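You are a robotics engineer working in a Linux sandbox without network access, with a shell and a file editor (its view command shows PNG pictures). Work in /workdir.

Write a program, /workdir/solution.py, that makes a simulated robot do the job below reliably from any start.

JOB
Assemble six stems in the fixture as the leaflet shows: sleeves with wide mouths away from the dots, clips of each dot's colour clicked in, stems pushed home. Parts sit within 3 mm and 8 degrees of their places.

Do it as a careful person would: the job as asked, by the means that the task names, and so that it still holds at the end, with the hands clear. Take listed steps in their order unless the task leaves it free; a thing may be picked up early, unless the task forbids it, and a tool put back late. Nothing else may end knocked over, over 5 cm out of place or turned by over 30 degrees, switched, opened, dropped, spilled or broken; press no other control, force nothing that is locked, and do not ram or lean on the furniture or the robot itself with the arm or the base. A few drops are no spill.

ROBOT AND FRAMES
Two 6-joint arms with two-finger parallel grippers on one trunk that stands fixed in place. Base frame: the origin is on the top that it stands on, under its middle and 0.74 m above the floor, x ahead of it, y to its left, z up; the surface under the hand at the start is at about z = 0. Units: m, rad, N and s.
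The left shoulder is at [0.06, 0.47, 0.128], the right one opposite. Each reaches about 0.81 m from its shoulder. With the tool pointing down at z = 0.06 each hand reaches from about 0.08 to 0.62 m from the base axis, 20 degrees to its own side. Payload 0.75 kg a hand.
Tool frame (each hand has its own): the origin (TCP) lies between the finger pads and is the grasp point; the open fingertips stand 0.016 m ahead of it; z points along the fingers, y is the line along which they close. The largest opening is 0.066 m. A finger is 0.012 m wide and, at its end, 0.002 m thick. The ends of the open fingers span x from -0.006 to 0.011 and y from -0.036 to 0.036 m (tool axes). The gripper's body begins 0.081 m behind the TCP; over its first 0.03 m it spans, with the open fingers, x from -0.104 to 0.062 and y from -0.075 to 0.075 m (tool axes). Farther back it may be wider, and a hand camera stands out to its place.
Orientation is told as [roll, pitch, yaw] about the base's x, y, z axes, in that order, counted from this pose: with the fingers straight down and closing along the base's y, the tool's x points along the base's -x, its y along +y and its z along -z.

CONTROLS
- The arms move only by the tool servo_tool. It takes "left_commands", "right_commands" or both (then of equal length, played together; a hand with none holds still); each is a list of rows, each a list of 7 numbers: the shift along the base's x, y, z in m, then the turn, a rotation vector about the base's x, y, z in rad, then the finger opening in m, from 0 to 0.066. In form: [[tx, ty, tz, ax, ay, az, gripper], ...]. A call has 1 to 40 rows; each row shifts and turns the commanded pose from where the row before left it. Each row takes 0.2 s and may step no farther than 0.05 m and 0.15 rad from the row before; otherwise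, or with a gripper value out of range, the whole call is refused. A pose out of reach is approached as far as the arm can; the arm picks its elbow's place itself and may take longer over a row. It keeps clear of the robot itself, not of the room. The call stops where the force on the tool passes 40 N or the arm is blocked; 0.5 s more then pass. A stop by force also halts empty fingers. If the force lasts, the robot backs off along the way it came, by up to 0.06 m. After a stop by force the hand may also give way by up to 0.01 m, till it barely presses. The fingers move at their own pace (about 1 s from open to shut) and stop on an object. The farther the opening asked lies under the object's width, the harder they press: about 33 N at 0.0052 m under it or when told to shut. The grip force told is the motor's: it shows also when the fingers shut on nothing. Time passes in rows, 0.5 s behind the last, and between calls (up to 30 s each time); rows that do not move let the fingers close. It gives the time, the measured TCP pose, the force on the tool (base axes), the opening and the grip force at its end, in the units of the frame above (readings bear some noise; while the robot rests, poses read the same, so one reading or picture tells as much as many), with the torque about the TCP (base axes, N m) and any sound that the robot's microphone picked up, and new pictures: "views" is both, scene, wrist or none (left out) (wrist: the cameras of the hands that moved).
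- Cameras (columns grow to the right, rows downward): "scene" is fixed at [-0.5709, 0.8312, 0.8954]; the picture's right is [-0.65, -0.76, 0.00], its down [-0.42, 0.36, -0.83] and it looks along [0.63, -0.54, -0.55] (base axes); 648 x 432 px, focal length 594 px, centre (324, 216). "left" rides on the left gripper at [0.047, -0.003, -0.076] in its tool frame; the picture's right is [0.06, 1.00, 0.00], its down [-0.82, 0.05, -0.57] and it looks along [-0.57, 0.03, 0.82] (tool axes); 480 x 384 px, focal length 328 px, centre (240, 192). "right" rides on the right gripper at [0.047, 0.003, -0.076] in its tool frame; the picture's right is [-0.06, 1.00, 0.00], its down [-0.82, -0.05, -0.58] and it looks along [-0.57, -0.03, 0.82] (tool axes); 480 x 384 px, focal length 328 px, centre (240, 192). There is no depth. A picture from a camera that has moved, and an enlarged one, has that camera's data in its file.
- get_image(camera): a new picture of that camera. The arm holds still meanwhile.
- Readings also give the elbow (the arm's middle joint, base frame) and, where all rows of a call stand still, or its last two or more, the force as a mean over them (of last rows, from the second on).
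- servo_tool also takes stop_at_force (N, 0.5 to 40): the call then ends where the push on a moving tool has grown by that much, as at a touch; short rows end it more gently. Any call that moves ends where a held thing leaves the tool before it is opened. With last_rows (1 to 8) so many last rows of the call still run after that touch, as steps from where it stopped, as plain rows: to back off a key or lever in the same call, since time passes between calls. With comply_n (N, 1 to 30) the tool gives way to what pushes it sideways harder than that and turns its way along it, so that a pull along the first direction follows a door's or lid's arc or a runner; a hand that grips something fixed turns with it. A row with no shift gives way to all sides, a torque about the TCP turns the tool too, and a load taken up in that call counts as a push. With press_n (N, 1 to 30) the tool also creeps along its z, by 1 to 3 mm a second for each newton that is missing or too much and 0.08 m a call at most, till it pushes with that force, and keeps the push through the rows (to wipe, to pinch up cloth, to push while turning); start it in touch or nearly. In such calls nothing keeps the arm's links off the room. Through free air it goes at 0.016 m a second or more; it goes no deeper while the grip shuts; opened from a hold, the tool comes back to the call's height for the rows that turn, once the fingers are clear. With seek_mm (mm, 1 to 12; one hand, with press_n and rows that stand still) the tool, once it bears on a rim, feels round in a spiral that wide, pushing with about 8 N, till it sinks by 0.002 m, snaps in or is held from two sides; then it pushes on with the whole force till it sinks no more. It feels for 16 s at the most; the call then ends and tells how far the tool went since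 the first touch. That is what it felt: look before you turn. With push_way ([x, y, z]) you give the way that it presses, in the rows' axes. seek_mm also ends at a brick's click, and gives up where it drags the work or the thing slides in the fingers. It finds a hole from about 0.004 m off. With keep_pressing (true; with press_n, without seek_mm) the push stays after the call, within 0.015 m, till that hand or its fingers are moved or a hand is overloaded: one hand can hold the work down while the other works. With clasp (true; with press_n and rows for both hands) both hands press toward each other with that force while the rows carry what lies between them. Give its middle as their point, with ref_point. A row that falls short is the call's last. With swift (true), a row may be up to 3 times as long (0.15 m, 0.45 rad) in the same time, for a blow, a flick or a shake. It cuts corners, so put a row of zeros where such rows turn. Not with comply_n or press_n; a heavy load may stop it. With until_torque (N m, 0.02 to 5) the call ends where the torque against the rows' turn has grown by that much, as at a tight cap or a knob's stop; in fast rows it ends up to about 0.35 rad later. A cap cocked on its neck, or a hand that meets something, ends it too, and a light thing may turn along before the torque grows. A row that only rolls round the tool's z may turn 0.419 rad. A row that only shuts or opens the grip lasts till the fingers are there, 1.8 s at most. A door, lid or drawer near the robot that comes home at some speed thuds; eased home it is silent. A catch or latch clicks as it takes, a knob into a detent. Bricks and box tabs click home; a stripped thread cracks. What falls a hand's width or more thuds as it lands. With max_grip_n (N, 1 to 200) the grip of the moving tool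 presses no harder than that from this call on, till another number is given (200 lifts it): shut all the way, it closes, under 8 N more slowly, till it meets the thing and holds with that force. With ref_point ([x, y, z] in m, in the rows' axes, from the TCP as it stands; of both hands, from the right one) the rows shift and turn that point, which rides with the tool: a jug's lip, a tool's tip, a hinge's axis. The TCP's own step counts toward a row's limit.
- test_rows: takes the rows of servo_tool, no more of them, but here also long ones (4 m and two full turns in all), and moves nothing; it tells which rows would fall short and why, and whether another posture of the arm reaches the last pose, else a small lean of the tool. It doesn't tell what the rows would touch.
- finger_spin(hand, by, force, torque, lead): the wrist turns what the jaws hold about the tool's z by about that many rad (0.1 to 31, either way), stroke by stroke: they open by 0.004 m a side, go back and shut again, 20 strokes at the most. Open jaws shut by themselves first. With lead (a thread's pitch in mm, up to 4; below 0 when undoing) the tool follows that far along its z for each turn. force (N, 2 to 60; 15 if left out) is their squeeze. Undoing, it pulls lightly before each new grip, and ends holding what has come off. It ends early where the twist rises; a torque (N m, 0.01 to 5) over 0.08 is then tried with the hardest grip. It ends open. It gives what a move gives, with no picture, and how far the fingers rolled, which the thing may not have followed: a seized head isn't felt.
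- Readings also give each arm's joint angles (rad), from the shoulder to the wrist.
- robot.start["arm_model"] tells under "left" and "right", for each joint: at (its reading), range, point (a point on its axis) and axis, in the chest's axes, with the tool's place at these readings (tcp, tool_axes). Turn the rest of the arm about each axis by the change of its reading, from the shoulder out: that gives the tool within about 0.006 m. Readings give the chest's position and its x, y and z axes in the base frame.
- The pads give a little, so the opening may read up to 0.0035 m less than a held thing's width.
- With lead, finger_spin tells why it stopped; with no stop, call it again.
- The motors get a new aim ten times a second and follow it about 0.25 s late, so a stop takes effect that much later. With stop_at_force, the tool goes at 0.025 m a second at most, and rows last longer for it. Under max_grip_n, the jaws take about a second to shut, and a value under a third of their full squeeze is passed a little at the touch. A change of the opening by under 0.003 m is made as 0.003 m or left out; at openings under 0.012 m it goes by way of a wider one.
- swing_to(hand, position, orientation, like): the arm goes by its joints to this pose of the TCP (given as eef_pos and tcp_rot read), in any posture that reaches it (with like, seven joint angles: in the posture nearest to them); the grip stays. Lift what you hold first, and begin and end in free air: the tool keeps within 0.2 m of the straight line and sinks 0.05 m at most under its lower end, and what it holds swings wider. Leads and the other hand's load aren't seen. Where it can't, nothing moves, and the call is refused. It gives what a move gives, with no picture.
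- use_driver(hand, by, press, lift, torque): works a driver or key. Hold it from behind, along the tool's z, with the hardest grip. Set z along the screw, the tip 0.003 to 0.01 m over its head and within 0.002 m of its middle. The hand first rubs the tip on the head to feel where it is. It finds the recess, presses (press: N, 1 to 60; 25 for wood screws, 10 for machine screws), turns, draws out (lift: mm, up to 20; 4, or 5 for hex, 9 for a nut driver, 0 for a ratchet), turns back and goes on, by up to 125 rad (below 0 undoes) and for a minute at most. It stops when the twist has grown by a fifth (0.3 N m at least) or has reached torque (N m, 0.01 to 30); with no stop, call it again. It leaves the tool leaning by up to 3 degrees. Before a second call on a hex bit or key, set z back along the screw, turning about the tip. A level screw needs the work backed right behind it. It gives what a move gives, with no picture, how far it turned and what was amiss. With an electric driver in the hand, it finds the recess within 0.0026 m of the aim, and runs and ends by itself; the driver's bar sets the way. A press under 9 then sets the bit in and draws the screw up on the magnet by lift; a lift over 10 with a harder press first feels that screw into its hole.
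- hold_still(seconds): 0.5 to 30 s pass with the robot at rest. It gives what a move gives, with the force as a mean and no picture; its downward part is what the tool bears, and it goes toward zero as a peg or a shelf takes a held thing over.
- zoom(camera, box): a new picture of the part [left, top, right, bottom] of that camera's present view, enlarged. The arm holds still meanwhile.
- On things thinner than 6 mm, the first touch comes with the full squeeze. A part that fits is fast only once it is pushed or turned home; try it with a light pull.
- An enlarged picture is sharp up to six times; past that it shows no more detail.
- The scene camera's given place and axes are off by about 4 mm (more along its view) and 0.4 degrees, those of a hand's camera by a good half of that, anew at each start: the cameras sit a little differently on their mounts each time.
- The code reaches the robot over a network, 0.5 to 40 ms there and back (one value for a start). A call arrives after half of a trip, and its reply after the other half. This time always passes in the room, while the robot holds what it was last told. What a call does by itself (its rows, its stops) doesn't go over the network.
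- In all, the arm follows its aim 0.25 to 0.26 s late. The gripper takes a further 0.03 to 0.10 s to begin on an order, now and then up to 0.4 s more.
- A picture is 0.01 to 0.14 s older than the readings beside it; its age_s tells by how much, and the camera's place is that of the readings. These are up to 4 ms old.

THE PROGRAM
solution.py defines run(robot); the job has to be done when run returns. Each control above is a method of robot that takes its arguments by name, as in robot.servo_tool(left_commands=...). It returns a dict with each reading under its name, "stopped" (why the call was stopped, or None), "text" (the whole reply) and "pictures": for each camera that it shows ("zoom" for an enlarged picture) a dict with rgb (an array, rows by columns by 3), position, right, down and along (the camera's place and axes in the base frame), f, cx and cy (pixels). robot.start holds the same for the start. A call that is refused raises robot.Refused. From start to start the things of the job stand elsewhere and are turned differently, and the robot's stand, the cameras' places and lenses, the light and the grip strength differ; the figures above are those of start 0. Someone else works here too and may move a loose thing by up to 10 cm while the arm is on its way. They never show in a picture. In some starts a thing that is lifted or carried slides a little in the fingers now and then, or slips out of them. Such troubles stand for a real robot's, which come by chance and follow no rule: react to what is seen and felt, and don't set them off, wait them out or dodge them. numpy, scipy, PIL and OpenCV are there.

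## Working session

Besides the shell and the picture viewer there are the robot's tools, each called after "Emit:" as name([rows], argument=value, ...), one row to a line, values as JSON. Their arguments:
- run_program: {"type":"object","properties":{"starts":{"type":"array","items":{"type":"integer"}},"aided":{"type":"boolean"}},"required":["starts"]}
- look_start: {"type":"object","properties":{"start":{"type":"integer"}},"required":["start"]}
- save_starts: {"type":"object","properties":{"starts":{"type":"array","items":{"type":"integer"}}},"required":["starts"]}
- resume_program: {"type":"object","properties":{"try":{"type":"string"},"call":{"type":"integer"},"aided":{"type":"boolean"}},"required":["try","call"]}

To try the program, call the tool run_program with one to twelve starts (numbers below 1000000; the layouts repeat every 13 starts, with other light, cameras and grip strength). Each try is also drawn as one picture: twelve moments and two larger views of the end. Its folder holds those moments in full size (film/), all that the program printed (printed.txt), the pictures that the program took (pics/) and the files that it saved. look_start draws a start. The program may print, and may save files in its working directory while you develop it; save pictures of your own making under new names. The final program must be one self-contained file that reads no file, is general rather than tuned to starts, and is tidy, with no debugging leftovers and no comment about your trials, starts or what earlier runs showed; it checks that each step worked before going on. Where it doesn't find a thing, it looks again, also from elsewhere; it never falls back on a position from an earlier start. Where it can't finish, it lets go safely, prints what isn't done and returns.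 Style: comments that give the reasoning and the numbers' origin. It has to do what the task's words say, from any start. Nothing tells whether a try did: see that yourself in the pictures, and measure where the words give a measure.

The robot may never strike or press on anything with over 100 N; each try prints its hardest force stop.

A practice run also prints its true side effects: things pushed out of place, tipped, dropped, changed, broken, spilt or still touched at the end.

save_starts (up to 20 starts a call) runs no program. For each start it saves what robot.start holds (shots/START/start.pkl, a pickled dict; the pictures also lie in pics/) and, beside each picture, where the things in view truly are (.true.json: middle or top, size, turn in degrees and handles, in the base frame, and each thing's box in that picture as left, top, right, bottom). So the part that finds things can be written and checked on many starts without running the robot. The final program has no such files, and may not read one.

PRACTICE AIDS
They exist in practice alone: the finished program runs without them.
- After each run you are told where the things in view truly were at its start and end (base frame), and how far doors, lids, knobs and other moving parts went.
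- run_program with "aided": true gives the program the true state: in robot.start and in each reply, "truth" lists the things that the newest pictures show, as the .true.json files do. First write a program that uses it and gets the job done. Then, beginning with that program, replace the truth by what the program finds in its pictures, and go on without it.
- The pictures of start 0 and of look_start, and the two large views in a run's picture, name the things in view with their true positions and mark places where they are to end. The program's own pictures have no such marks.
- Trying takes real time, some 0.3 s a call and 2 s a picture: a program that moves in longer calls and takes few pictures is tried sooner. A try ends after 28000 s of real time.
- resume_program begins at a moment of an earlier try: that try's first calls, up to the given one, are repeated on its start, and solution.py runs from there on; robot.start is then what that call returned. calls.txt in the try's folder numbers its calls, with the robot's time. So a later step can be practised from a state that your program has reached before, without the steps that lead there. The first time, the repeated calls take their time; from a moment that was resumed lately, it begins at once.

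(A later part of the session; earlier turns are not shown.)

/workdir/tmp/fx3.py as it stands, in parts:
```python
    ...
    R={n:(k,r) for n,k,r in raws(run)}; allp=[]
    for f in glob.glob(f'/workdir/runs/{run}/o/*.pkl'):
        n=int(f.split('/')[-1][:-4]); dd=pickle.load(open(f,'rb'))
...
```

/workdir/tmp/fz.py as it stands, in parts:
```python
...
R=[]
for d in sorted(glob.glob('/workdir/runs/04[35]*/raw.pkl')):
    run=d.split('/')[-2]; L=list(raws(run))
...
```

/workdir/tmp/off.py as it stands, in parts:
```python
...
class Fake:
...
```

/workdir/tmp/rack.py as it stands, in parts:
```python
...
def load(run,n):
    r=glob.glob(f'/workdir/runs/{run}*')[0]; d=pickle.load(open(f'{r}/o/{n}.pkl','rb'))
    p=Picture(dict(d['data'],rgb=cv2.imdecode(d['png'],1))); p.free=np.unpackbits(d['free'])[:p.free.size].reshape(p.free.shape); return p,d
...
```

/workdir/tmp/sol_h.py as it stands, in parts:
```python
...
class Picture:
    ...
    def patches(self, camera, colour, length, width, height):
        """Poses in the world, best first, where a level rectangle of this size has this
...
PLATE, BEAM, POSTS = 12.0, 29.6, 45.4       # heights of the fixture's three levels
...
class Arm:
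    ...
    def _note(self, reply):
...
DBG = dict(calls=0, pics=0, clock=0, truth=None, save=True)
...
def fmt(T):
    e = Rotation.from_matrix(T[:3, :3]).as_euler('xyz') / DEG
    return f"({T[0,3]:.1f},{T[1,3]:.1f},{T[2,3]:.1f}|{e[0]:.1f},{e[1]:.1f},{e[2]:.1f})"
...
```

```bash
cd /workdir && cat dev/p2_vision.py
```

```text
# ----------------------------------------------------------------------------- pictures

FAINT = 0.03        # a slope of 3 % per pixel is half believed to be an edge: thrice the grain

# Colours as log(red / green), log(blue / green). They lie at least 0.28 apart, and a
# camera's cast shifts them by less than 0.1.
PALETTE = {"grey": (0, -0.03), "table": (-0.2, -0.22), "wood": (0.24, -0.36), "orange": (0.6, -0.66),
           "red": (0.75, -0.1), "green": (-0.52, -0.44), "blue": (-0.33, 0.42)}


class Picture:
    """A hand camera's picture. Points given to it are in the camera's own frame."""

    def __init__(self, data):
        self.rgb = np.asarray(data["rgb"])
        self.f = data["f"]
        self.centre = np.array([data["cx"], data["cy"]]) - 0.5
        self.size = np.array(self.rgb.shape[1::-1])
        # In logarithms a contrast does not depend on how bright the light is; the offset
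        # keeps the grain of dark parts from counting as contrast.
        self.log = cv2.GaussianBlur(np.log(self.rgb.astype(np.float32) + 20), (0, 0), 0.7)
        self.free = np.ones(self.rgb.shape[:2], np.uint8)
        self._maps = self._colours = None

    def project(self, points):
        return points[..., :2] / np.maximum(points[..., 2:], 1) * self.f + self.centre

    def rays(self, pixels):
        flat = (np.asarray(pixels, float) - self.centre) / self.f
        return np.concatenate([flat, np.ones_like(flat[..., :1])], -1)

    def cover(self, polygon):
        """Leave out what lies behind this polygon, and 3 px of blur round it."""
        corners = np.round(self.project(polygon)).astype(np.int32)
        cv2.fillPoly(self.free, [corners], 0)
        cv2.polylines(self.free, [corners], True, 0, 6)

    def shows(self, pixels):
        i = np.clip(np.round(pixels).astype(int), 0, self.size - 1)
        return (i > 2).all(-1) & (i < self.size - 3).all(-1) & (self.free[i[..., 1], i[..., 0]] > 0)

    def colours(self):
        """For each pixel, the index of the nearest colour of the palette."""
        if self._colours is None:
            log = np.log(cv2.GaussianBlur(self.rgb.astype(np.float32), (0, 0), 1.0) + 10)
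            tint = log[..., [0, 2]] - log[..., 1:2]
            self._colours = ((tint[:, :, None] - np.float32(list(PALETTE.values()))) ** 2).sum(3).argmin(2)
        return self._colours

    def share(self, colour, points):
        """What share of these points shows this colour; 0 if hardly any is in view."""
        pixels = self.project(points)
        u, v = np.round(pixels[self.shows(pixels)]).astype(int).T
        return float(np.mean(self.colours()[v, u] == list(PALETTE).index(colour))) if len(u) > len(points) / 4 else 0.0

    def overlap(self, colour, pixels):
        """Intersection over union of these pixels' hull and this colour's patch round it."""
        hull = cv2.convexHull(np.float32(pixels))[:, 0]
        middle = (hull.min(0) + hull.max(0)) / 2
        inner, outer = (cv2.fillPoly(np.zeros_like(self.free), [np.int32(np.round(middle + scale * (hull - middle)))], 1) & self.free
                        for scale in (1, 2))
        patch = outer & (self.colours() == list(PALETTE).index(colour))
        return (inner & patch).sum() / ((inner | patch).sum() + 1)

    def patches(self, camera, colour, length, width, height):
        """Poses in the world, best first, where a level rectangle of this size has this
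        colour and its surroundings have not. Which end is which is left open."""
        like = self.colours() == list(PALETTE).index(colour)
        layers = np.dstack([like * self.free, self.free]).astype(np.float32)
        distance = (height - camera[2, 3]) / camera[2, 2]
        cell = max(distance / 200, min(width / 6, 5))
        count = int(2.2 * distance / cell)
        lens = np.array([[self.f, 0, self.centre[0]], [0, self.f, self.centre[1]], [0, 0, 1]])
        margin = min(0.45 * width + 2, 10)
        boxes = [(int((length + m) / cell) | 1, int((width + m) / cell) | 1) for m in (0, 2 * margin, 4 * margin)]
        found = []
        for yaw in np.linspace(0, np.pi, int(np.clip(2.5 * length / width, 16, 72)), endpoint=False):
            plane = shift(*apply(camera, (0, 0, distance))) @ turn(z=yaw) @ shift(-count * cell / 2, -count * cell / 2)
            warp = lens @ (inv(camera) @ plane)[:3, [0, 1, 3]] * [cell, cell, 1]
            flat = cv2.warpPerspective(layers, warp, (count, count), flags=cv2.WARP_INVERSE_MAP | cv2.INTER_LINEAR)
            inner, middle, outer = (cv2.boxFilter(flat, -1, box, normalize=False, borderType=cv2.BORDER_CONSTANT)
                                    for box in boxes)
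            ring, in_view = outer - middle, inner[..., 1] / np.prod(boxes[0])
            score = (inner[..., 0] / (inner[..., 1] + 1e-3) - ring[..., 0] / (ring[..., 1] + 1e-3)) * np.sqrt(np.abs(in_view))
            score = cv2.GaussianBlur(score * (in_view > 0.5), (0, 0), 0.6)
            for v, u in np.argwhere((score > 0.45) & (score >= cv2.dilate(score, np.ones(boxes[0][::-1])))):
                found.append((score[v, u], plane @ shift(u * cell, v * cell)))
        kept = []
        for _, T in sorted(found, key=lambda item: -item[0]):
            if not any((np.abs(apply(inv(other), T[:3, 3])[:2]) < (0.6 * length, width + 4)).all() for other in kept):
                kept.append(T)
        return kept

    def edge_maps(self):
        """For eight directions, how surely each pixel lies on an edge with that normal."""
        if self._maps is None:
            gx, gy = cv2.Sobel(self.log, -1, 1, 0) / 8, cv2.Sobel(self.log, -1, 0, 1) / 8
            xx, xy, yy = (gx * gx).mean(2), (gx * gy).mean(2), (gy * gy).mean(2)
            self._maps = []
            for a in np.arange(8) * np.pi / 4:
                swing = (xx - yy) / 2 * np.float32(np.cos(a)) + xy * np.float32(np.sin(a))
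                across, along = (np.sqrt(np.maximum((xx + yy) / 2 + s * swing, 0)) for s in (1, -1))
                excess = np.maximum(across - along, 0) ** 2
                self._maps.append(excess / (excess + np.float32(FAINT ** 2)) * self.free)
        return self._maps

    def nearest_edges(self, pixels, normals, sigma):
        """How far along each normal the likeliest edge lies, and how likely it is."""
        reach = np.ceil(2.5 * sigma) + 1
        steps = np.arange(-reach - 1, reach + 1.01, 0.5)
        line = pixels[:, None] + normals[:, None] * steps[:, None]
        beside = normals[:, None, ::-1] * [-1, 1]
        profile = sum(cv2.remap(self.log, (line + s * beside).astype(np.float32), None, cv2.INTER_LINEAR,
                                borderMode=cv2.BORDER_REPLICATE) for s in (-1.5, 0, 1.5)) / 3
        slope = np.sqrt((((profile[:, 4:] - profile[:, :-4]) / 2) ** 2).mean(2))
        before, here, after = slope[:, :-2], slope[:, 1:-1], slope[:, 2:]
        offsets = steps[3:-3] + 0.25 * (before - after) / np.minimum(before - 2 * here + after, -1e-9)
        peaks = (here >= before) & (here > after) & (here > FAINT / 3) & self.shows(line[:, 3:-3])
        likely = peaks * here ** 2 / (here ** 2 + FAINT ** 2) * np.exp(-0.5 * (offsets / sigma).clip(-9, 9) ** 2)
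        best = np.arange(len(pixels)), likely.argmax(1)
        return np.where(likely[best] > 0, offsets[best], 0), likely[best]


class Match:
    """Fits a shape's edges to a picture, starting from a guess of its pose in the camera.

    The guess comes with a covariance along the shape's own axes. Blockers are other things
    (shape, pose in the camera) that may hide parts of it. Afterwards `pose` is the result,
    `information` what the picture alone tells about it, `score` the share of the edges in
    view that are there, `seen` their number and `whole` their share of all that face the camera."""

    def __init__(self, picture, shape, guess, covariance, blockers=()):
        self.picture, self.shape, self.blockers = picture, shape, blockers
        self.guess, self.covariance = guess, covariance
        self.pose, self.information = guess, np.zeros((6, 6))
        self.score, self.seen, self.whole, self.merit = 0.0, 0, 0.0, -np.inf
        for start, sigma in self._starts():
            self._refine(start, sigma)

    def _unblocked(self, points):
        keep = points[:, 2] > 20
        for shape, place in self.blockers:
            keep &= ~shape.hides(apply(inv(place), points), inv(place)[:3, 3], 0.7)
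        return keep

    def _view(self, T):
        """The edge points in sight: pixels, normals, and the pixels' derivatives by a twist."""
        edges = self.shape.edges(inv(T)[:3, 3])
        edges = edges[self._unblocked(apply(T, edges[:, :3]))]
        points = apply(T, edges[:, :3])
        pixels = self.picture.project(points)
        lens = np.concatenate([np.tile(np.eye(2), (len(points), 1, 1)), -points[:, :2, None] / points[:, 2:, None]], 2)
        by_shift = lens @ T[:3, :3] * (self.picture.f / points[:, 2, None, None])
        tangents = (by_shift @ edges[:, 3:, None])[..., 0]
        normals = tangents[:, ::-1] * [1, -1] / (np.linalg.norm(tangents, axis=1, keepdims=True) + 1e-9)
        return pixels, normals, np.concatenate([by_shift, np.cross(edges[:, None, :3], by_shift)], 2)

    def _starts(self):
        """Where the guess is looser than an edge search can span, try a grid of poses within
        2.5 sigma, each at every shift in the picture, and start from the best few."""
        pixels, normals, slopes = self._view(self.guess)
        inside = self.picture.shows(pixels)
        if inside.sum() < 10:
            return []
        root = np.linalg.cholesky(self.covariance)
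        slopes = slopes[inside] @ root
        across = (normals[inside, None] @ slopes)[:, 0]
        if norm(across) / np.sqrt(len(across)) < 1.2:
            return [(self.guess, 2.0)]
        shifting = slopes.mean(0)
        others = np.linalg.svd(shifting)[2][2:].T
        _, sizes, modes = np.linalg.svd(across @ others / np.sqrt(len(across)), full_matrices=False)
        pitch = 2.0
        while np.prod(2 * np.floor(2.5 * sizes / pitch) + 1) > 130:
            pitch *= 1.1
        axes = [np.arange(-np.floor(2.5 * s / pitch), np.floor(2.5 * s / pitch) + 1) * pitch / max(s, 1e-9) for s in sizes]
        grid = np.stack(np.meshgrid(*axes), -1).reshape(-1, 4)
        grid = grid[np.linalg.norm(grid, axis=1) < 3] @ modes @ others.T
        reach = int(min(3 * np.linalg.norm(shifting, axis=1).max() + 2, 60))
        maps = [np.pad(cv2.GaussianBlur(m, (0, 0), 0.5 * pitch), 2 * reach) for m in self.picture.edge_maps()]
        moves = np.stack(np.meshgrid(*[np.arange(-reach, reach + 1)] * 2), -1) @ np.linalg.pinv(shifting).T
        found = []
        for deviation in grid:
            pixels, normals, _ = self._view(self.guess @ untwist(root @ deviation))
            kinds = np.round(np.arctan2(normals[:, 1], normals[:, 0]) * 8 / np.pi).astype(int) % 8
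            near = ((pixels > -reach) & (pixels < self.picture.size + reach - 1)).all(1)
            stride = near.sum() // 250 + 1
            votes = np.zeros(moves.shape[:2], np.float32)
            for (u, v), kind in zip(np.round(pixels[near][::stride]).astype(int) + reach, kinds[near][::stride]):
                votes += maps[kind][v:v + 2 * reach + 1, u:u + 2 * reach + 1]
            votes *= stride * np.exp(-0.01 * ((moves + deviation) ** 2).sum(2))
            best = np.unravel_index(votes.argmax(), votes.shape)
            found.append((votes[best], deviation + moves[best]))
        found.sort(key=lambda item: -item[0])
        return [(self.guess @ untwist(root @ deviation), 1.2 * pitch) for _, deviation in found[:4]]

    def _refine(self, T, first_sigma):
        """Gauss-Newton steps on the edges' offsets, with an ever narrower search."""
        # A seventh unknown is how many pixels fatter shade and blur make the thing look,
        # lest that be taken for its being nearer.
        stiffness, fat = block_diag(np.linalg.inv(self.covariance), 1 / 0.5 ** 2), 0.0
        for sigma in np.r_[np.geomspace(first_sigma, 1.0, 6), 1.0, 1.0]:
            outline, normals, slopes = self._view(T)
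            inside = self.picture.shows(outline)
            if inside.sum() < 10:
                return
            pixels, normals = outline[inside], normals[inside]
            outward = np.sign(((pixels - pixels.mean(0)) * normals).sum(1))
            offsets, likely = self.picture.nearest_edges(pixels + fat * outward[:, None] * normals, normals, sigma)
            rows = np.c_[(normals[:, None] @ slopes[inside])[:, 0], outward]
            deviation, step = np.r_[twist(inv(self.guess) @ T), fat], np.zeros(7)
            # Neighbouring points err alike, so together they count as 40 at most, of 0.4 px each.
            trust = likely * min(1, 40 / len(rows)) / 0.4 ** 2
            for _ in range(3):
                weights = trust / (1 + ((offsets - rows @ step) / (0.7 * sigma)) ** 2)
                normal = rows.T * weights @ rows
                step = np.linalg.solve(normal + stiffness, rows.T @ (weights * offsets) - stiffness @ deviation)
            T, fat = T @ untwist(step[:6]), fat + step[6]
        information = normal[:6, :6] - np.outer(normal[6, :6], normal[6, :6]) / (normal[6, 6] + stiffness[6, 6])
        # A long thing may be fitted to a shadow, but then the table shows through it.
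        core = apply(T, self.shape.core)
        score, weight = likely.mean() * (1 - self.picture.share("table", core[self._unblocked(core)])), len(likely)
        # A clip's edges are much the same from all sides, so its colour has to decide.
        # Glare may wash out half of it, though.
        if self.shape.faces:
            share, shading = self._likeness(T)
            score *= min(1, 2 * share)
            weight = self.picture.overlap(self.shape.colour, outline) ** 3 * (max(share, 0.5) * shading) ** 2
        merit = weight * score ** 2 * np.exp(-0.005 * deviation @ stiffness @ deviation)
        if merit > self.merit:
            self.pose, self.information, self.merit = T, information, merit
            self.score, self.seen, self.whole = score, len(likely), inside.mean()

    def _likeness(self, T):
        """From 0 to 1, how well the colour of the faces in sight fits, and how well their shades."""
        eye, samples, misfits = inv(T)[:3, 3], [], []
        for normal, face in self.shape.faces:
            points = apply(T, face[:, :3])
            pixels = self.picture.project(points)
            keep = self.picture.shows(pixels) & self._unblocked(points)
            if normal @ eye > 0.45 * norm(eye) and keep.sum() > 3:
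                u, v = np.round(pixels[keep]).astype(int).T
                misfit = self.picture.log[v, u].mean(1) - face[keep, 3]
                samples += list(points[keep])
                misfits += list(misfit - misfit.mean())
        if not samples:
            return 0.0, 0.0
        # Shadows and gloss alone make a misfit of about 0.15.
        return self.picture.share(self.shape.colour, np.array(samples)), 1 / (1 + (max(np.std(misfits) - 0.15, 0) / 0.2) ** 2)
```

```bash
cd /workdir && cat tmp/rack.py; cat tmp/off.py 2>/dev/null || cat off.py; cat dev/hooks.py
```

```text
from off import *
import glob
def rack_shape(w=3.7,l=115,h=8.0):
    shape = Shape("wood")
    for (x, y, z0, z1) in ((115, 25, 0, h), (l, w, h, 16)):
        shape.box((-x, -y, z0), (x, y, z1))
        shape.chain([(-x, -y, z1), (x, -y, z1), (x, y, z1), (-x, y, z1)], [30, int(y/2)+1] * 2)
    return shape
def load(run,n):
    r=glob.glob(f'/workdir/runs/{run}*')[0]; d=pickle.load(open(f'{r}/o/{n}.pkl','rb'))
    p=Picture(dict(d['data'],rgb=cv2.imdecode(d['png'],1))); p.free=np.unpackbits(d['free'])[:p.free.size].reshape(p.free.shape); return p,d
if __name__=='__main__':
    DBG['save']=False
    T=[]
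    for n in (483,495,506,520):
        p,d=load('043_start125',n); a=d['arm']; cam=a['hand']@a['mount']
        g=shift(221-313.3,-291,0)@turn(z=(-82 if n>490 else -87)*DEG) if n>490 else shift(212-313.3,-293,0)@turn(z=-87*DEG)
        for w,l in ((3,115),(3.5,115),(4,115),(4.5,115),(3.5,112),(3.5,110)):
            m=Match(p,rack_shape(w,l),inv(cam)@g,np.diag(spread(5,5,1,.3,.3,1.5)**2)); print(n,w,l,round(m.score,2),m.seen,fmt(cam@m.pose))
        m=Match(p,rack_shape(3.5,115),inv(cam)@g,np.diag(spread(5,5,1,.3,.3,1.5)**2)); px=m._view(m.pose)[0]; im=cv2.convertScaleAbs(p.rgb,alpha=1.3)
        for u in px[p.shows(px)].round().astype(int): im[u[1]-1:u[1]+1,u[0]-1:u[0]+1]=(0,0,255)
        T.append(im[:300,60:420,::-1])
    cv2.imwrite('/workdir/tmp/a.png',cv2.resize(np.hstack(T[:3]),None,fx=1.3,fy=1.3))
import sys,pickle,os; os.chdir('/workdir/tmp'); sys.path.insert(0,'/workdir/tmp')
from sol_h import *
class Fake:
    class Refused(Exception): pass
def job_at(run,ck):
    import glob; r=glob.glob(f'/workdir/runs/{run}*')[0]; f=Fake(); f.start=pickle.load(open(r+'/start.pkl','rb')); return load_job(f,f'{r}/ck/{ck}.pkl')
Fake.test_rows=lambda s,**k: dict(text='every row is in reach')

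# ============================== development hooks
import pickle, time, sys, os, warnings
warnings.simplefilter('ignore')
np.set_printoptions(suppress=True, linewidth=220, precision=2)
_log = open('log.txt', 'a', buffering=1)
_raw = open('raw.pkl', 'ab')
DBG = dict(calls=0, pics=0, clock=0, truth=None, save=True)
def log(*a): print(f"[{DBG['calls']} {DBG['clock']:.0f}s]", *a, file=_log)
def fmt(T):
    e = Rotation.from_matrix(T[:3, :3]).as_euler('xyz') / DEG
    return f"({T[0,3]:.1f},{T[1,3]:.1f},{T[2,3]:.1f}|{e[0]:.1f},{e[1]:.1f},{e[2]:.1f})"
def fmh(T): return fmt(T @ pose(DOWN))
class Spy:
    def __init__(s, r): pickle.dump({a: b for a, b in r.start.items() if a != 'pictures'}, open('start.pkl', 'wb')); s.r = r; s.start = r.start; s.Refused = r.Refused
    def __getattr__(s, n):
        f = getattr(s.r, n)
        def g(**k):
            if n == 'servo_tool': flush_pics()
            DBG['calls'] += 1; r = f(**k); DBG['clock'] = r.get('clock', DBG['clock'])
            if r.get('truth'): DBG['truth'] = r['truth']
            if n == 'servo_tool':
                pickle.dump((DBG['calls'], k, {a: b for a, b in r.items() if a not in ('pictures', 'truth', 'text')}), _raw); _raw.flush()
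                h = 'left' if 'left_commands' in k else 'right'; rows = np.array(k[h + '_commands'])
                ex = {a: b for a, b in r.items() if not (a.startswith(('left_', 'right_', 'chest', 'stops so', 'stopped in')) or a.endswith('z of') or a in ('clock', 'text', 'pictures', 'truth', 'arm_model') or b is None)}
                more = [l for l in r['text'].split('\n') if l and not l.startswith(('left', 'right', 'chest', 'clock', 'truth', 'heard', 'stop'))]
                if more: ex['text'] = more
                log(' ', h[0], len(rows), (rows[:, :3].sum(0) * 1000).round(1), f"g{rows[-1,6]*1000:.0f}", {a: b for a, b in k.items() if 'commands' not in a and a != 'views'} or '', '->', (np.array(r[h + '_eef_pos']) * 1000).round(1), 'F', r[h + '_force'], f"w{r[h+'_gripper_width']*1000:.1f}", ex or '')
            return r
        return g
_pinit = Picture.__init__
def _pi(s, data):
    _pinit(s, data); DBG['pics'] += 1; s.n = DBG['calls']; s.data = data; s.ms = []; s.truth = DBG['truth']
Picture.__init__ = _pi
_minit = Match.__init__
NAMES = {id(FIXTURE): 'fix', id(SLEEVE.shape): 'sleeve', id(STEM.shape): 'stem', id(LEAFLET): 'leaf', **{id(k.shape): 'clip' for k in CLIPS.values()}}
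def _mi(s, picture, shape, guess, cov, blockers=()):
    t = time.time(); _minit(s, picture, shape, guess, cov, blockers); name = NAMES.get(id(shape), 'other')
    d = twist(inv(guess) @ s.pose); d[3:] /= DEG
    picture.ms.append(dict(name=name, colour=shape.colour, guess=guess, cov=cov, pose=s.pose, score=s.score, merit=s.merit, blockers=[(NAMES.get(id(a)), b) for a, b in blockers], px=s._view(s.pose)[0]))
    log(f"   match {name} pic{picture.n} score {s.score:.2f} n {s.seen} d {d.round(1)} wh {s.whole:.2f} m {s.merit:.3g} {time.time()-t:.2f}s")
    if picture not in PENDING: PENDING.append(picture)
PENDING = []
def flush_pics():
    while PENDING:
        picture = PENDING.pop()
        if not DBG['save']: continue
        over = cv2.resize(cv2.convertScaleAbs(picture.rgb, alpha=1.35), None, fx=2, fy=2, interpolation=cv2.INTER_CUBIC)
        for m in picture.ms:
            if any(o['name'] == m['name'] and o['merit'] > m['merit'] and norm(o['pose'][:3, 3] - m['pose'][:3, 3]) < 30 for o in picture.ms): continue
            px = m['px']
            for u in ((px[picture.shows(px)] + .5) * 2 - .5).round().astype(int): over[u[1]:u[1] + 2, u[0]:u[0] + 2] = dict(fix=(0, 255, 255), sleeve=(255, 255, 0)).get(m['name'], (255, 255, 255))
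        os.makedirs('o', exist_ok=True); cv2.imwrite(f'o/{picture.n}.jpg', over[..., ::-1])
        pickle.dump(dict(data={k: v for k, v in picture.data.items() if k != 'rgb'}, png=cv2.imencode('.png', picture.rgb)[1], free=np.packbits(picture.free), ms=[{k: v for k, v in m.items() if k != 'px'} for m in picture.ms], arm=getattr(picture, 'arm', None), truth=picture.truth), open(f'o/{picture.n}.pkl', 'wb'))
Match.__init__ = _mi
_apic = Arm.picture
def _ap(s, *a, **k):
    p = _apic(s, *a, **k); p.arm = dict(side=s.side, hand=s.hand, mount=s.mount, q=s.q, width=s.width, base=s.base); return p
Arm.picture = _ap
def snap(arm, name, box=None):
    r = arm.robot.get_image(camera=arm.side) if box is None else arm.robot.zoom(camera=arm.side, box=box)
    cv2.imwrite(name + '.png', list(r['pictures'].values())[0]['rgb'][..., ::-1])
def truth(kind): return [t for t in DBG['truth'] if kind in t['name']]
def brief(kind): return [(t['centre'], t['yaw'], t['tilt'], t['foot_top_z']) for t in truth(kind) if t['centre'][2] > 0.028]
def tpose(t): return shift(*np.array(t['centre']) * 1000) @ turn(z=t['yaw'] * DEG)
GLOB = dict(FIXTURE=FIXTURE, SLEEVE=SLEEVE, STEM=STEM, **{'c' + k: v for k, v in CLIPS.items()})
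GLOB.update({f'{k}r{i}': r for k, v in list(GLOB.items()) if k != 'FIXTURE' for i, r in enumerate(v.rests)})
CLS = dict(Bay=Bay, Picture=Picture, Job=Job, Arm=Arm, Planner=Planner, Part=Part, Grasp=Grasp)
def _flat(o, seen):
    for k, v in GLOB.items():
        if o is v: return ('#g', k)
    if isinstance(o, Spy): return ('#r',)
    if isinstance(o, Grasp): return ('#t', [_flat(v, seen) for v in o])
    if isinstance(o, Picture): return ('#o', 'Picture', id(o), {k: ('#v', getattr(o, k)) for k in ('f', 'centre', 'size')})
    if type(o).__name__ in CLS:
        if id(o) in seen: return ('#ref', id(o))
        seen.add(id(o)); return ('#o', type(o).__name__, id(o), {k: _flat(v, seen) for k, v in o.__dict__.items() if k != 'failures'})
    if isinstance(o, dict): return ('#d', [(_flat(k, seen), _flat(v, seen)) for k, v in o.items()])
    if isinstance(o, (list, tuple)): return ('#l' if isinstance(o, list) else '#u', [_flat(v, seen) for v in o])
    return ('#v', o)
def _unflat(f, robot, seen):
    u = lambda x: _unflat(x, robot, seen); t = f[0]
    if t == '#g': return GLOB[f[1]]
    if t == '#r': return robot
    if t == '#t': return Grasp(*map(u, f[1]))
    if t == '#ref': return seen[f[1]]
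    if t == '#o':
        o = seen[f[2]] = CLS[f[1]].__new__(CLS[f[1]]); o.__dict__.update({k: u(v) for k, v in f[3].items()}); return o
    if t == '#d': return {u(k): u(v) for k, v in f[1]}
    if t == '#l': return [u(v) for v in f[1]]
    if t == '#u': return tuple(u(v) for v in f[1])
    return f[1]
def save_job(job, name):
    os.makedirs('ck', exist_ok=True); pickle.dump((_flat(job, set()), DBG['calls']), open(f'ck/{name}.pkl', 'wb')); log('CHECKPOINT', name, DBG['calls'])
def load_job(robot, f):
    d, DBG['calls'] = pickle.load(open(f, 'rb')); old = _unflat(d, robot, {})
    job = Job(robot); fresh = job.arms; job.__dict__.update(old.__dict__)
    for a, b in zip(job.arms, fresh):
        a.__dict__.update({k: v for k, v in b.__dict__.items() if k not in a.__dict__}); a._note(robot.start)
    return job
def wrap(cls, name, before=None, after=None):
    f = getattr(cls, name)
    def g(*a, **k):
        if before: before(*a, **k)
        r = f(*a, **k)
        if after: after(r, *a, **k)
        return r
    setattr(cls, name, g)
T0 = time.time()
def _loc(r, a, p, shape, guesses, *b, **k):
    log('  located', NAMES.get(id(shape)), 'NONE' if r is None else fmt(r), 'hand', fmh(a.hand))
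wrap(Arm, 'believe', after=lambda r, a, s: log('  located', 'NONE' if r is None else fmt(r), f'score {s.score:.2f}', 'hand', fmh(a.hand)))
wrap(Arm, 'locate_held', after=lambda r, a, p, shape, guess, *b, **k: log('  held', fmt(pose(DOWN) @ guess), '->', 'NONE' if r is None else fmt(pose(DOWN) @ r)))
wrap(Arm, 'go', after=lambda r, a, h, *b, **k: log('  go', fmh(h), 'off', gap(h, a.hand)[:3].round(1)))
wrap(Arm, 'lean', after=lambda r, a, e: log('  lean', e.round(0), fmh(a.hand)))
wrap(Arm, 'feel', after=lambda r, a, *b, **k: log('  felt', fmh(a.hand)))
wrap(Job, 'scan', after=lambda r, j, *b: log(' known', [(p.kind.name, p.pose[:2, 3].round().astype(int).tolist(), int(heading(p.ground) / DEG), int(np.arccos(p.rest[2, 2]) / DEG), round(float(p.score), 2)) for p in j.plan.loose]))
wrap(Job, 'prepare', after=lambda r, j: log('PREPARED', ''.join(b.colour[0] for b in j.bays), len(j.plan.loose), fmt(inv(j.arms[0].base)), fmt(inv(j.arms[1].base)), [(p.kind.name[:2], *p.pose[:3, 3].round().astype(int).tolist(), round(float(p.score), 2)) for p in j.plan.loose]))
wrap(Job, 'choose', after=lambda r, j, *b: log(' CHOSE', r and (r[0].kind.name, fmt(r[0].pose), r[2].side, round(float(r[1].cost), 1), fmh(r[1].hand), 'square' if r[1].square else 'SHUNT')))
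def _att(j, step, bay, *b):
    save_job(j, f'{step}{bay.number}'); log('STEP', step, bay.number, f'real {time.time()-T0:.0f}s')
wrap(Job, 'attempt', before=_att)
_merr = Mishap.__init__
def _mm(s, *a): _merr(s, *a); log('MISHAP', *a); DBG['mishap'] = True
Mishap.__init__ = _mm
def allthings(robot):
    r = robot.get_image(camera='scene'); cv2.imwrite(f"scene{DBG['calls']}.jpg", r['pictures']['scene']['rgb'][..., ::-1])
    return [(''.join(w[:3] for w in t['name'].split()[-2:]), [int(round(v * 1000)) for v in t['centre']], t['yaw'], t['tilt']) for t in r.get('truth') or []]
def _rec(j, *b):
    if DBG['truth']: log('TRUTH', allthings(j.busy.robot))
wrap(Job, 'recover', before=_rec)
wrap(Job, 'run', after=lambda r, j: DBG['truth'] and log('FINAL', allthings(j.busy.robot)))
def _chk(r, j, a, p, bay):
    if DBG['truth']: log('  TRUE', [(t['name'].split()[-1], [int(round(v * 1000)) for v in t['centre']], t['yaw'], t['tilt']) for t in DBG['truth'] if t['centre'][2] > 0.028 and abs(t['centre'][0] * 1000 - apply(inv(a.base), (bay.x, 0, 0))[0]) < 24])
wrap(Job, 'check_sleeve', after=_chk)
_run = run
def run(robot):
    try: main(Spy(robot))
    finally: flush_pics(); log('END', f'real {time.time()-T0:.0f}s')
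main = _run
```

```bash
cd /workdir && cp solution.py tmp/sol_h.py && cat > tmp/fx.py <<'E'
from off import *
from rack import load
import glob
DBG['save']=False
def one(r):
    f=Fake(); f.start=pickle.load(open(r+'/start.pkl','rb'))
    n=sorted(int(os.path.basename(x)[:-4]) for x in glob.glob(r+'/o/*.pkl'))[2]
    p,d=load(os.path.basename(r),n); a=Arm(f,d['arm']['side']); a.mount=d['arm']['mount']
    raw=open(r+'/raw.pkl','rb')
    while True:
        c,k,rep=pickle.load(raw)
        if c>=n: break
        a._note(rep)
    tr=[t for t in d['truth'] or [] if 'fixture' in t['name']]
    return a,p,d,tr
if __name__=='__main__':
    for r in sorted(glob.glob('/workdir/runs/04[59]*')):
        a,p,d,tr=one(r)
        ps=p.patches(a.camera,'grey',295,165,PLATE)
        ms=[m for m in d['ms'] if m['name']=='fix']
        print(r[-3:], len(ps), [fmt(x) for x in ps[:2]], [(t['centre'],t['yaw']) for t in tr], [(round(float(m['score']),2),int(m['merit'])) for m in ms])
E
python3 tmp/fx.py; sed -n 1,75p dev/p3_shapes.py
```

```text
126 2 ['(365.6,-24.5,12.0|0.0,0.0,0.0)', '(647.9,145.2,12.0|0.0,0.0,22.5)'] [] [(0.84, 674), (0.76, 570), (0.72, 539), (0.84, 686), (0.83, 622)]
127 2 ['(370.4,7.0,12.0|0.0,0.0,11.2)', '(610.8,156.8,12.0|0.0,0.0,101.2)'] [] [(0.85, 743), (0.77, 613), (0.77, 622), (0.85, 771), (0.77, 576)]
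128 2 ['(325.8,-13.1,12.0|0.0,0.0,11.2)', '(618.3,136.8,12.0|0.0,0.0,135.0)'] [] [(0.86, 780), (0.51, 285), (0.75, 597), (0.86, 825), (0.75, 644)]
129 2 ['(332.0,-18.9,12.0|0.0,0.0,11.2)', '(620.8,126.9,12.0|0.0,0.0,33.8)'] [] [(0.75, 576), (0.68, 473), (0.67, 465), (0.75, 608), (0.75, 567)]
130 2 ['(377.7,0.8,12.0|0.0,0.0,11.2)', '(635.7,138.8,12.0|0.0,0.0,101.2)'] [] [(0.8, 629), (0.47, 233), (0.7, 536), (0.8, 669), (0.72, 478)]
131 2 ['(353.2,-12.6,12.0|0.0,0.0,0.0)', '(614.2,103.0,12.0|0.0,0.0,112.5)'] [] [(0.79, 651), (0.71, 537), (0.71, 535), (0.79, 658), (0.79, 608)]
132 2 ['(307.7,-4.5,12.0|0.0,0.0,0.0)', '(603.1,139.6,12.0|0.0,0.0,123.7)'] [] [(0.86, 790), (0.77, 620), (0.74, 559), (0.86, 791), (0.77, 660)]
133 2 ['(351.4,-4.8,12.0|0.0,0.0,0.0)', '(613.6,115.0,12.0|0.0,0.0,112.5)'] [] [(0.86, 799), (0.78, 656), (0.77, 639), (0.86, 804), (0.86, 740)]
134 2 ['(328.9,7.3,12.0|0.0,0.0,0.0)', '(594.2,159.8,12.0|0.0,0.0,123.7)'] [] [(0.82, 712), (0.73, 555), (0.72, 520), (0.82, 721), (0.72, 577)]
135 1 ['(327.5,-19.4,12.0|0.0,0.0,0.0)'] [] [(0.85, 759), (0.77, 615), (0.75, 597), (0.85, 771), (0.78, 600)]
136 2 ['(274.8,15.8,12.0|0.0,0.0,0.0)', '(572.4,181.5,12.0|0.0,0.0,123.7)'] [] [(0.74, 510), (0.64, 374), (0.64, 357), (0.74, 523), (0.63, 426)]
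137 2 ['(301.5,-1.4,12.0|0.0,0.0,0.0)', '(636.6,137.5,12.0|0.0,0.0,135.0)'] [] [(0.81, 712), (0.73, 560), (0.71, 518), (0.81, 714), (0.74, 589)]
138 2 ['(317.2,-7.8,12.0|0.0,0.0,0.0)', '(608.7,101.6,12.0|0.0,0.0,123.7)'] [] [(0.81, 694), (0.74, 573), (0.73, 558), (0.81, 696), (0.72, 548)]
140 2 ['(368.7,5.5,12.0|0.0,0.0,11.2)', '(613.0,161.1,12.0|0.0,0.0,101.2)'] [] [(0.83, 741), (0.75, 607), (0.74, 598), (0.83, 768), (0.75, 564)]
141 2 ['(321.8,-9.1,12.0|0.0,0.0,11.2)', '(626.3,141.7,12.0|0.0,0.0,135.0)'] [] [(0.79, 632), (0.71, 507), (0.67, 466), (0.79, 661), (0.71, 534)]
142 2 ['(329.2,-20.2,12.0|0.0,0.0,11.2)', '(616.1,135.4,12.0|0.0,0.0,33.8)'] [] [(0.79, 616), (0.71, 508), (0.71, 514), (0.79, 655), (0.79, 614)]

# ----------------------------------------------------------------------------- the things
# All sizes are the things' own, measured in close-up pictures. The world is the fixture's
# frame: origin on the table under its middle, x along the row of bays, the dots towards -y.

PITCH = 48.0                                # from bay to bay
PLATE, BEAM, POSTS = 12.0, 29.6, 45.4       # heights of the fixture's three levels
DOT_Y, DOT_RADIUS = -72.0, 8.4
SLEEVE_AXIS = 12.5                          # above whatever a sleeve lies on
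STEM_AXIS, CLIP_MIDDLE = 5.5, 3.5           # likewise
SEAT = 42.5                                 # height of a seated sleeve's axis
POCKET = 3.0                                # the pocket's middle, along the sleeve
BOARD, RAIL = 8.5, 16.5                     # the rack: a board, and on it the rail where the clips wait


def bay_x(bay):
    return PITCH * (bay - 2.5)


def fixture_shape():
    shape = Shape()
    shape.box((-149.5, -99.3, 0), (149.5, 67.6, PLATE))
    shape.chain([(-149.5, -99.3, PLATE), (149.5, -99.3, PLATE), (149.5, 67.6, PLATE), (-149.5, 67.6, PLATE)],
                [50, 30, 50, 30])
    for x in map(bay_x, range(6)):
        shape.arc(np.array([x, DOT_Y, PLATE]), *np.eye(3)[:2], DOT_RADIUS, 16)
        shape.box((x - 7.9, -56, PLATE), (x + 7.9, 56, BEAM))
        for sx in (-1, 1):
            shape.line((x + sx * 7.9, -40.15, BEAM), (x + sx * 7.9, 40.15, BEAM), 16)
            for sy in (-1, 1):
                def at(across, along, z):
                    return x + sx * across, sy * along, z
                # A block under each end of the beam carries two L-shaped posts.
                shape.box(at(0, 40.15, PLATE), at(19.4, 56, BEAM))
                shape.box(at(15.15, 40.15, PLATE), at(19.4, 56, POSTS))
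                shape.box(at(11.95, 51.7, PLATE), at(19.4, 56, POSTS))
                outline = [(19.4, 56), (11.95, 56), (11.95, 51.7), (15.15, 51.7), (15.15, 40.15), (19.4, 40.15)]
                shape.chain([at(a, b, POSTS) for a, b in outline], [3, 1, 1, 4, 1, 6])
                shape.chain([at(0, 56, PLATE), at(19.4, 56, PLATE), at(19.4, 56, POSTS)], [4, 6])
                shape.chain([at(7.9, 40.15, PLATE), at(19.4, 40.15, PLATE), at(19.4, 40.15, POSTS)], [2, 6])
                shape.chain([at(0, 56, BEAM), at(11.95, 56, BEAM), at(11.95, 56, POSTS)], [3, 3])
                shape.line(at(7.9, 40.15, BEAM), at(15.15, 40.15, BEAM), 2)
    return shape


def sleeve_shape():
    """x runs from the wide mouth to the narrow one, and the clip's pocket faces up."""
    shape = Shape("grey", 44)
    wide, waist, narrow, rib = 13.4, 11.65, 11.95, 13.4
    near, far, floor, rails = -6.5, 12.4, 8.7, 10.85        # the pocket
    for end, radius, mouth in ((-1, wide, 9.5), (1, narrow, 8.0)):
        shape.tube(end * 51, radius - 1.3, end * 49.7, radius, 1)
        shape.ring(end * 49.7, radius, 24)
        shape.ring(end * 51, radius - 1.3, 24)
        shape.ring(end * 51, mouth, 20)
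    shape.tube(-49.7, wide, -11.15, wide, 14)
    shape.tube(-11.15, waist, near, waist, 2)
    shape.tube(far, waist, 24, waist, 0)
    shape.tube(24, narrow, 49.7, narrow, 10)
    shape.ring(-11.15, wide, 30)
    shape.ring(-11.15, waist, 24)
    for a, b in ((14.55, 17.1), (21.3, 23.95)):
        shape.tube(a, rib, b, rib, 0)
        shape.ring(a, rib, 28)
        shape.ring(b, rib, 28)
    shape.box((near, -8, -8), (far, 8, floor))
    for x in (near, far):
        shape.ring(x, waist, 6, 30)
        shape.line((x, -6.4, floor), (x, 6.4, floor), 5)
    for s in (-1, 1):
        for a, b in ((-13.9, -11.3), (14.55, 17.1), (21.3, 23.95)):     # lugs at the sides
            shape.box((a, 0, -3.3), (b, s * 16.55, 3.3))
            for z in (-3.3, 3.3):
                shape.chain([(a, s * 13, z), (a, s * 16.55, z), (b, s * 16.55, z), (b, s * 13, z)], [2, 2, 2])
            for x in (a, b):Traceback (most recent call last):
  File "/workdir/tmp/fx.py", line 18, in <module>
    a,p,d,tr=one(r)
             ~~~^^^
  File "/workdir/tmp/fx.py", line 11, in one
    c,k,rep=pickle.load(raw)
            ~~~~~~~~~~~^^^^^
EOFError: Ran out of input
```

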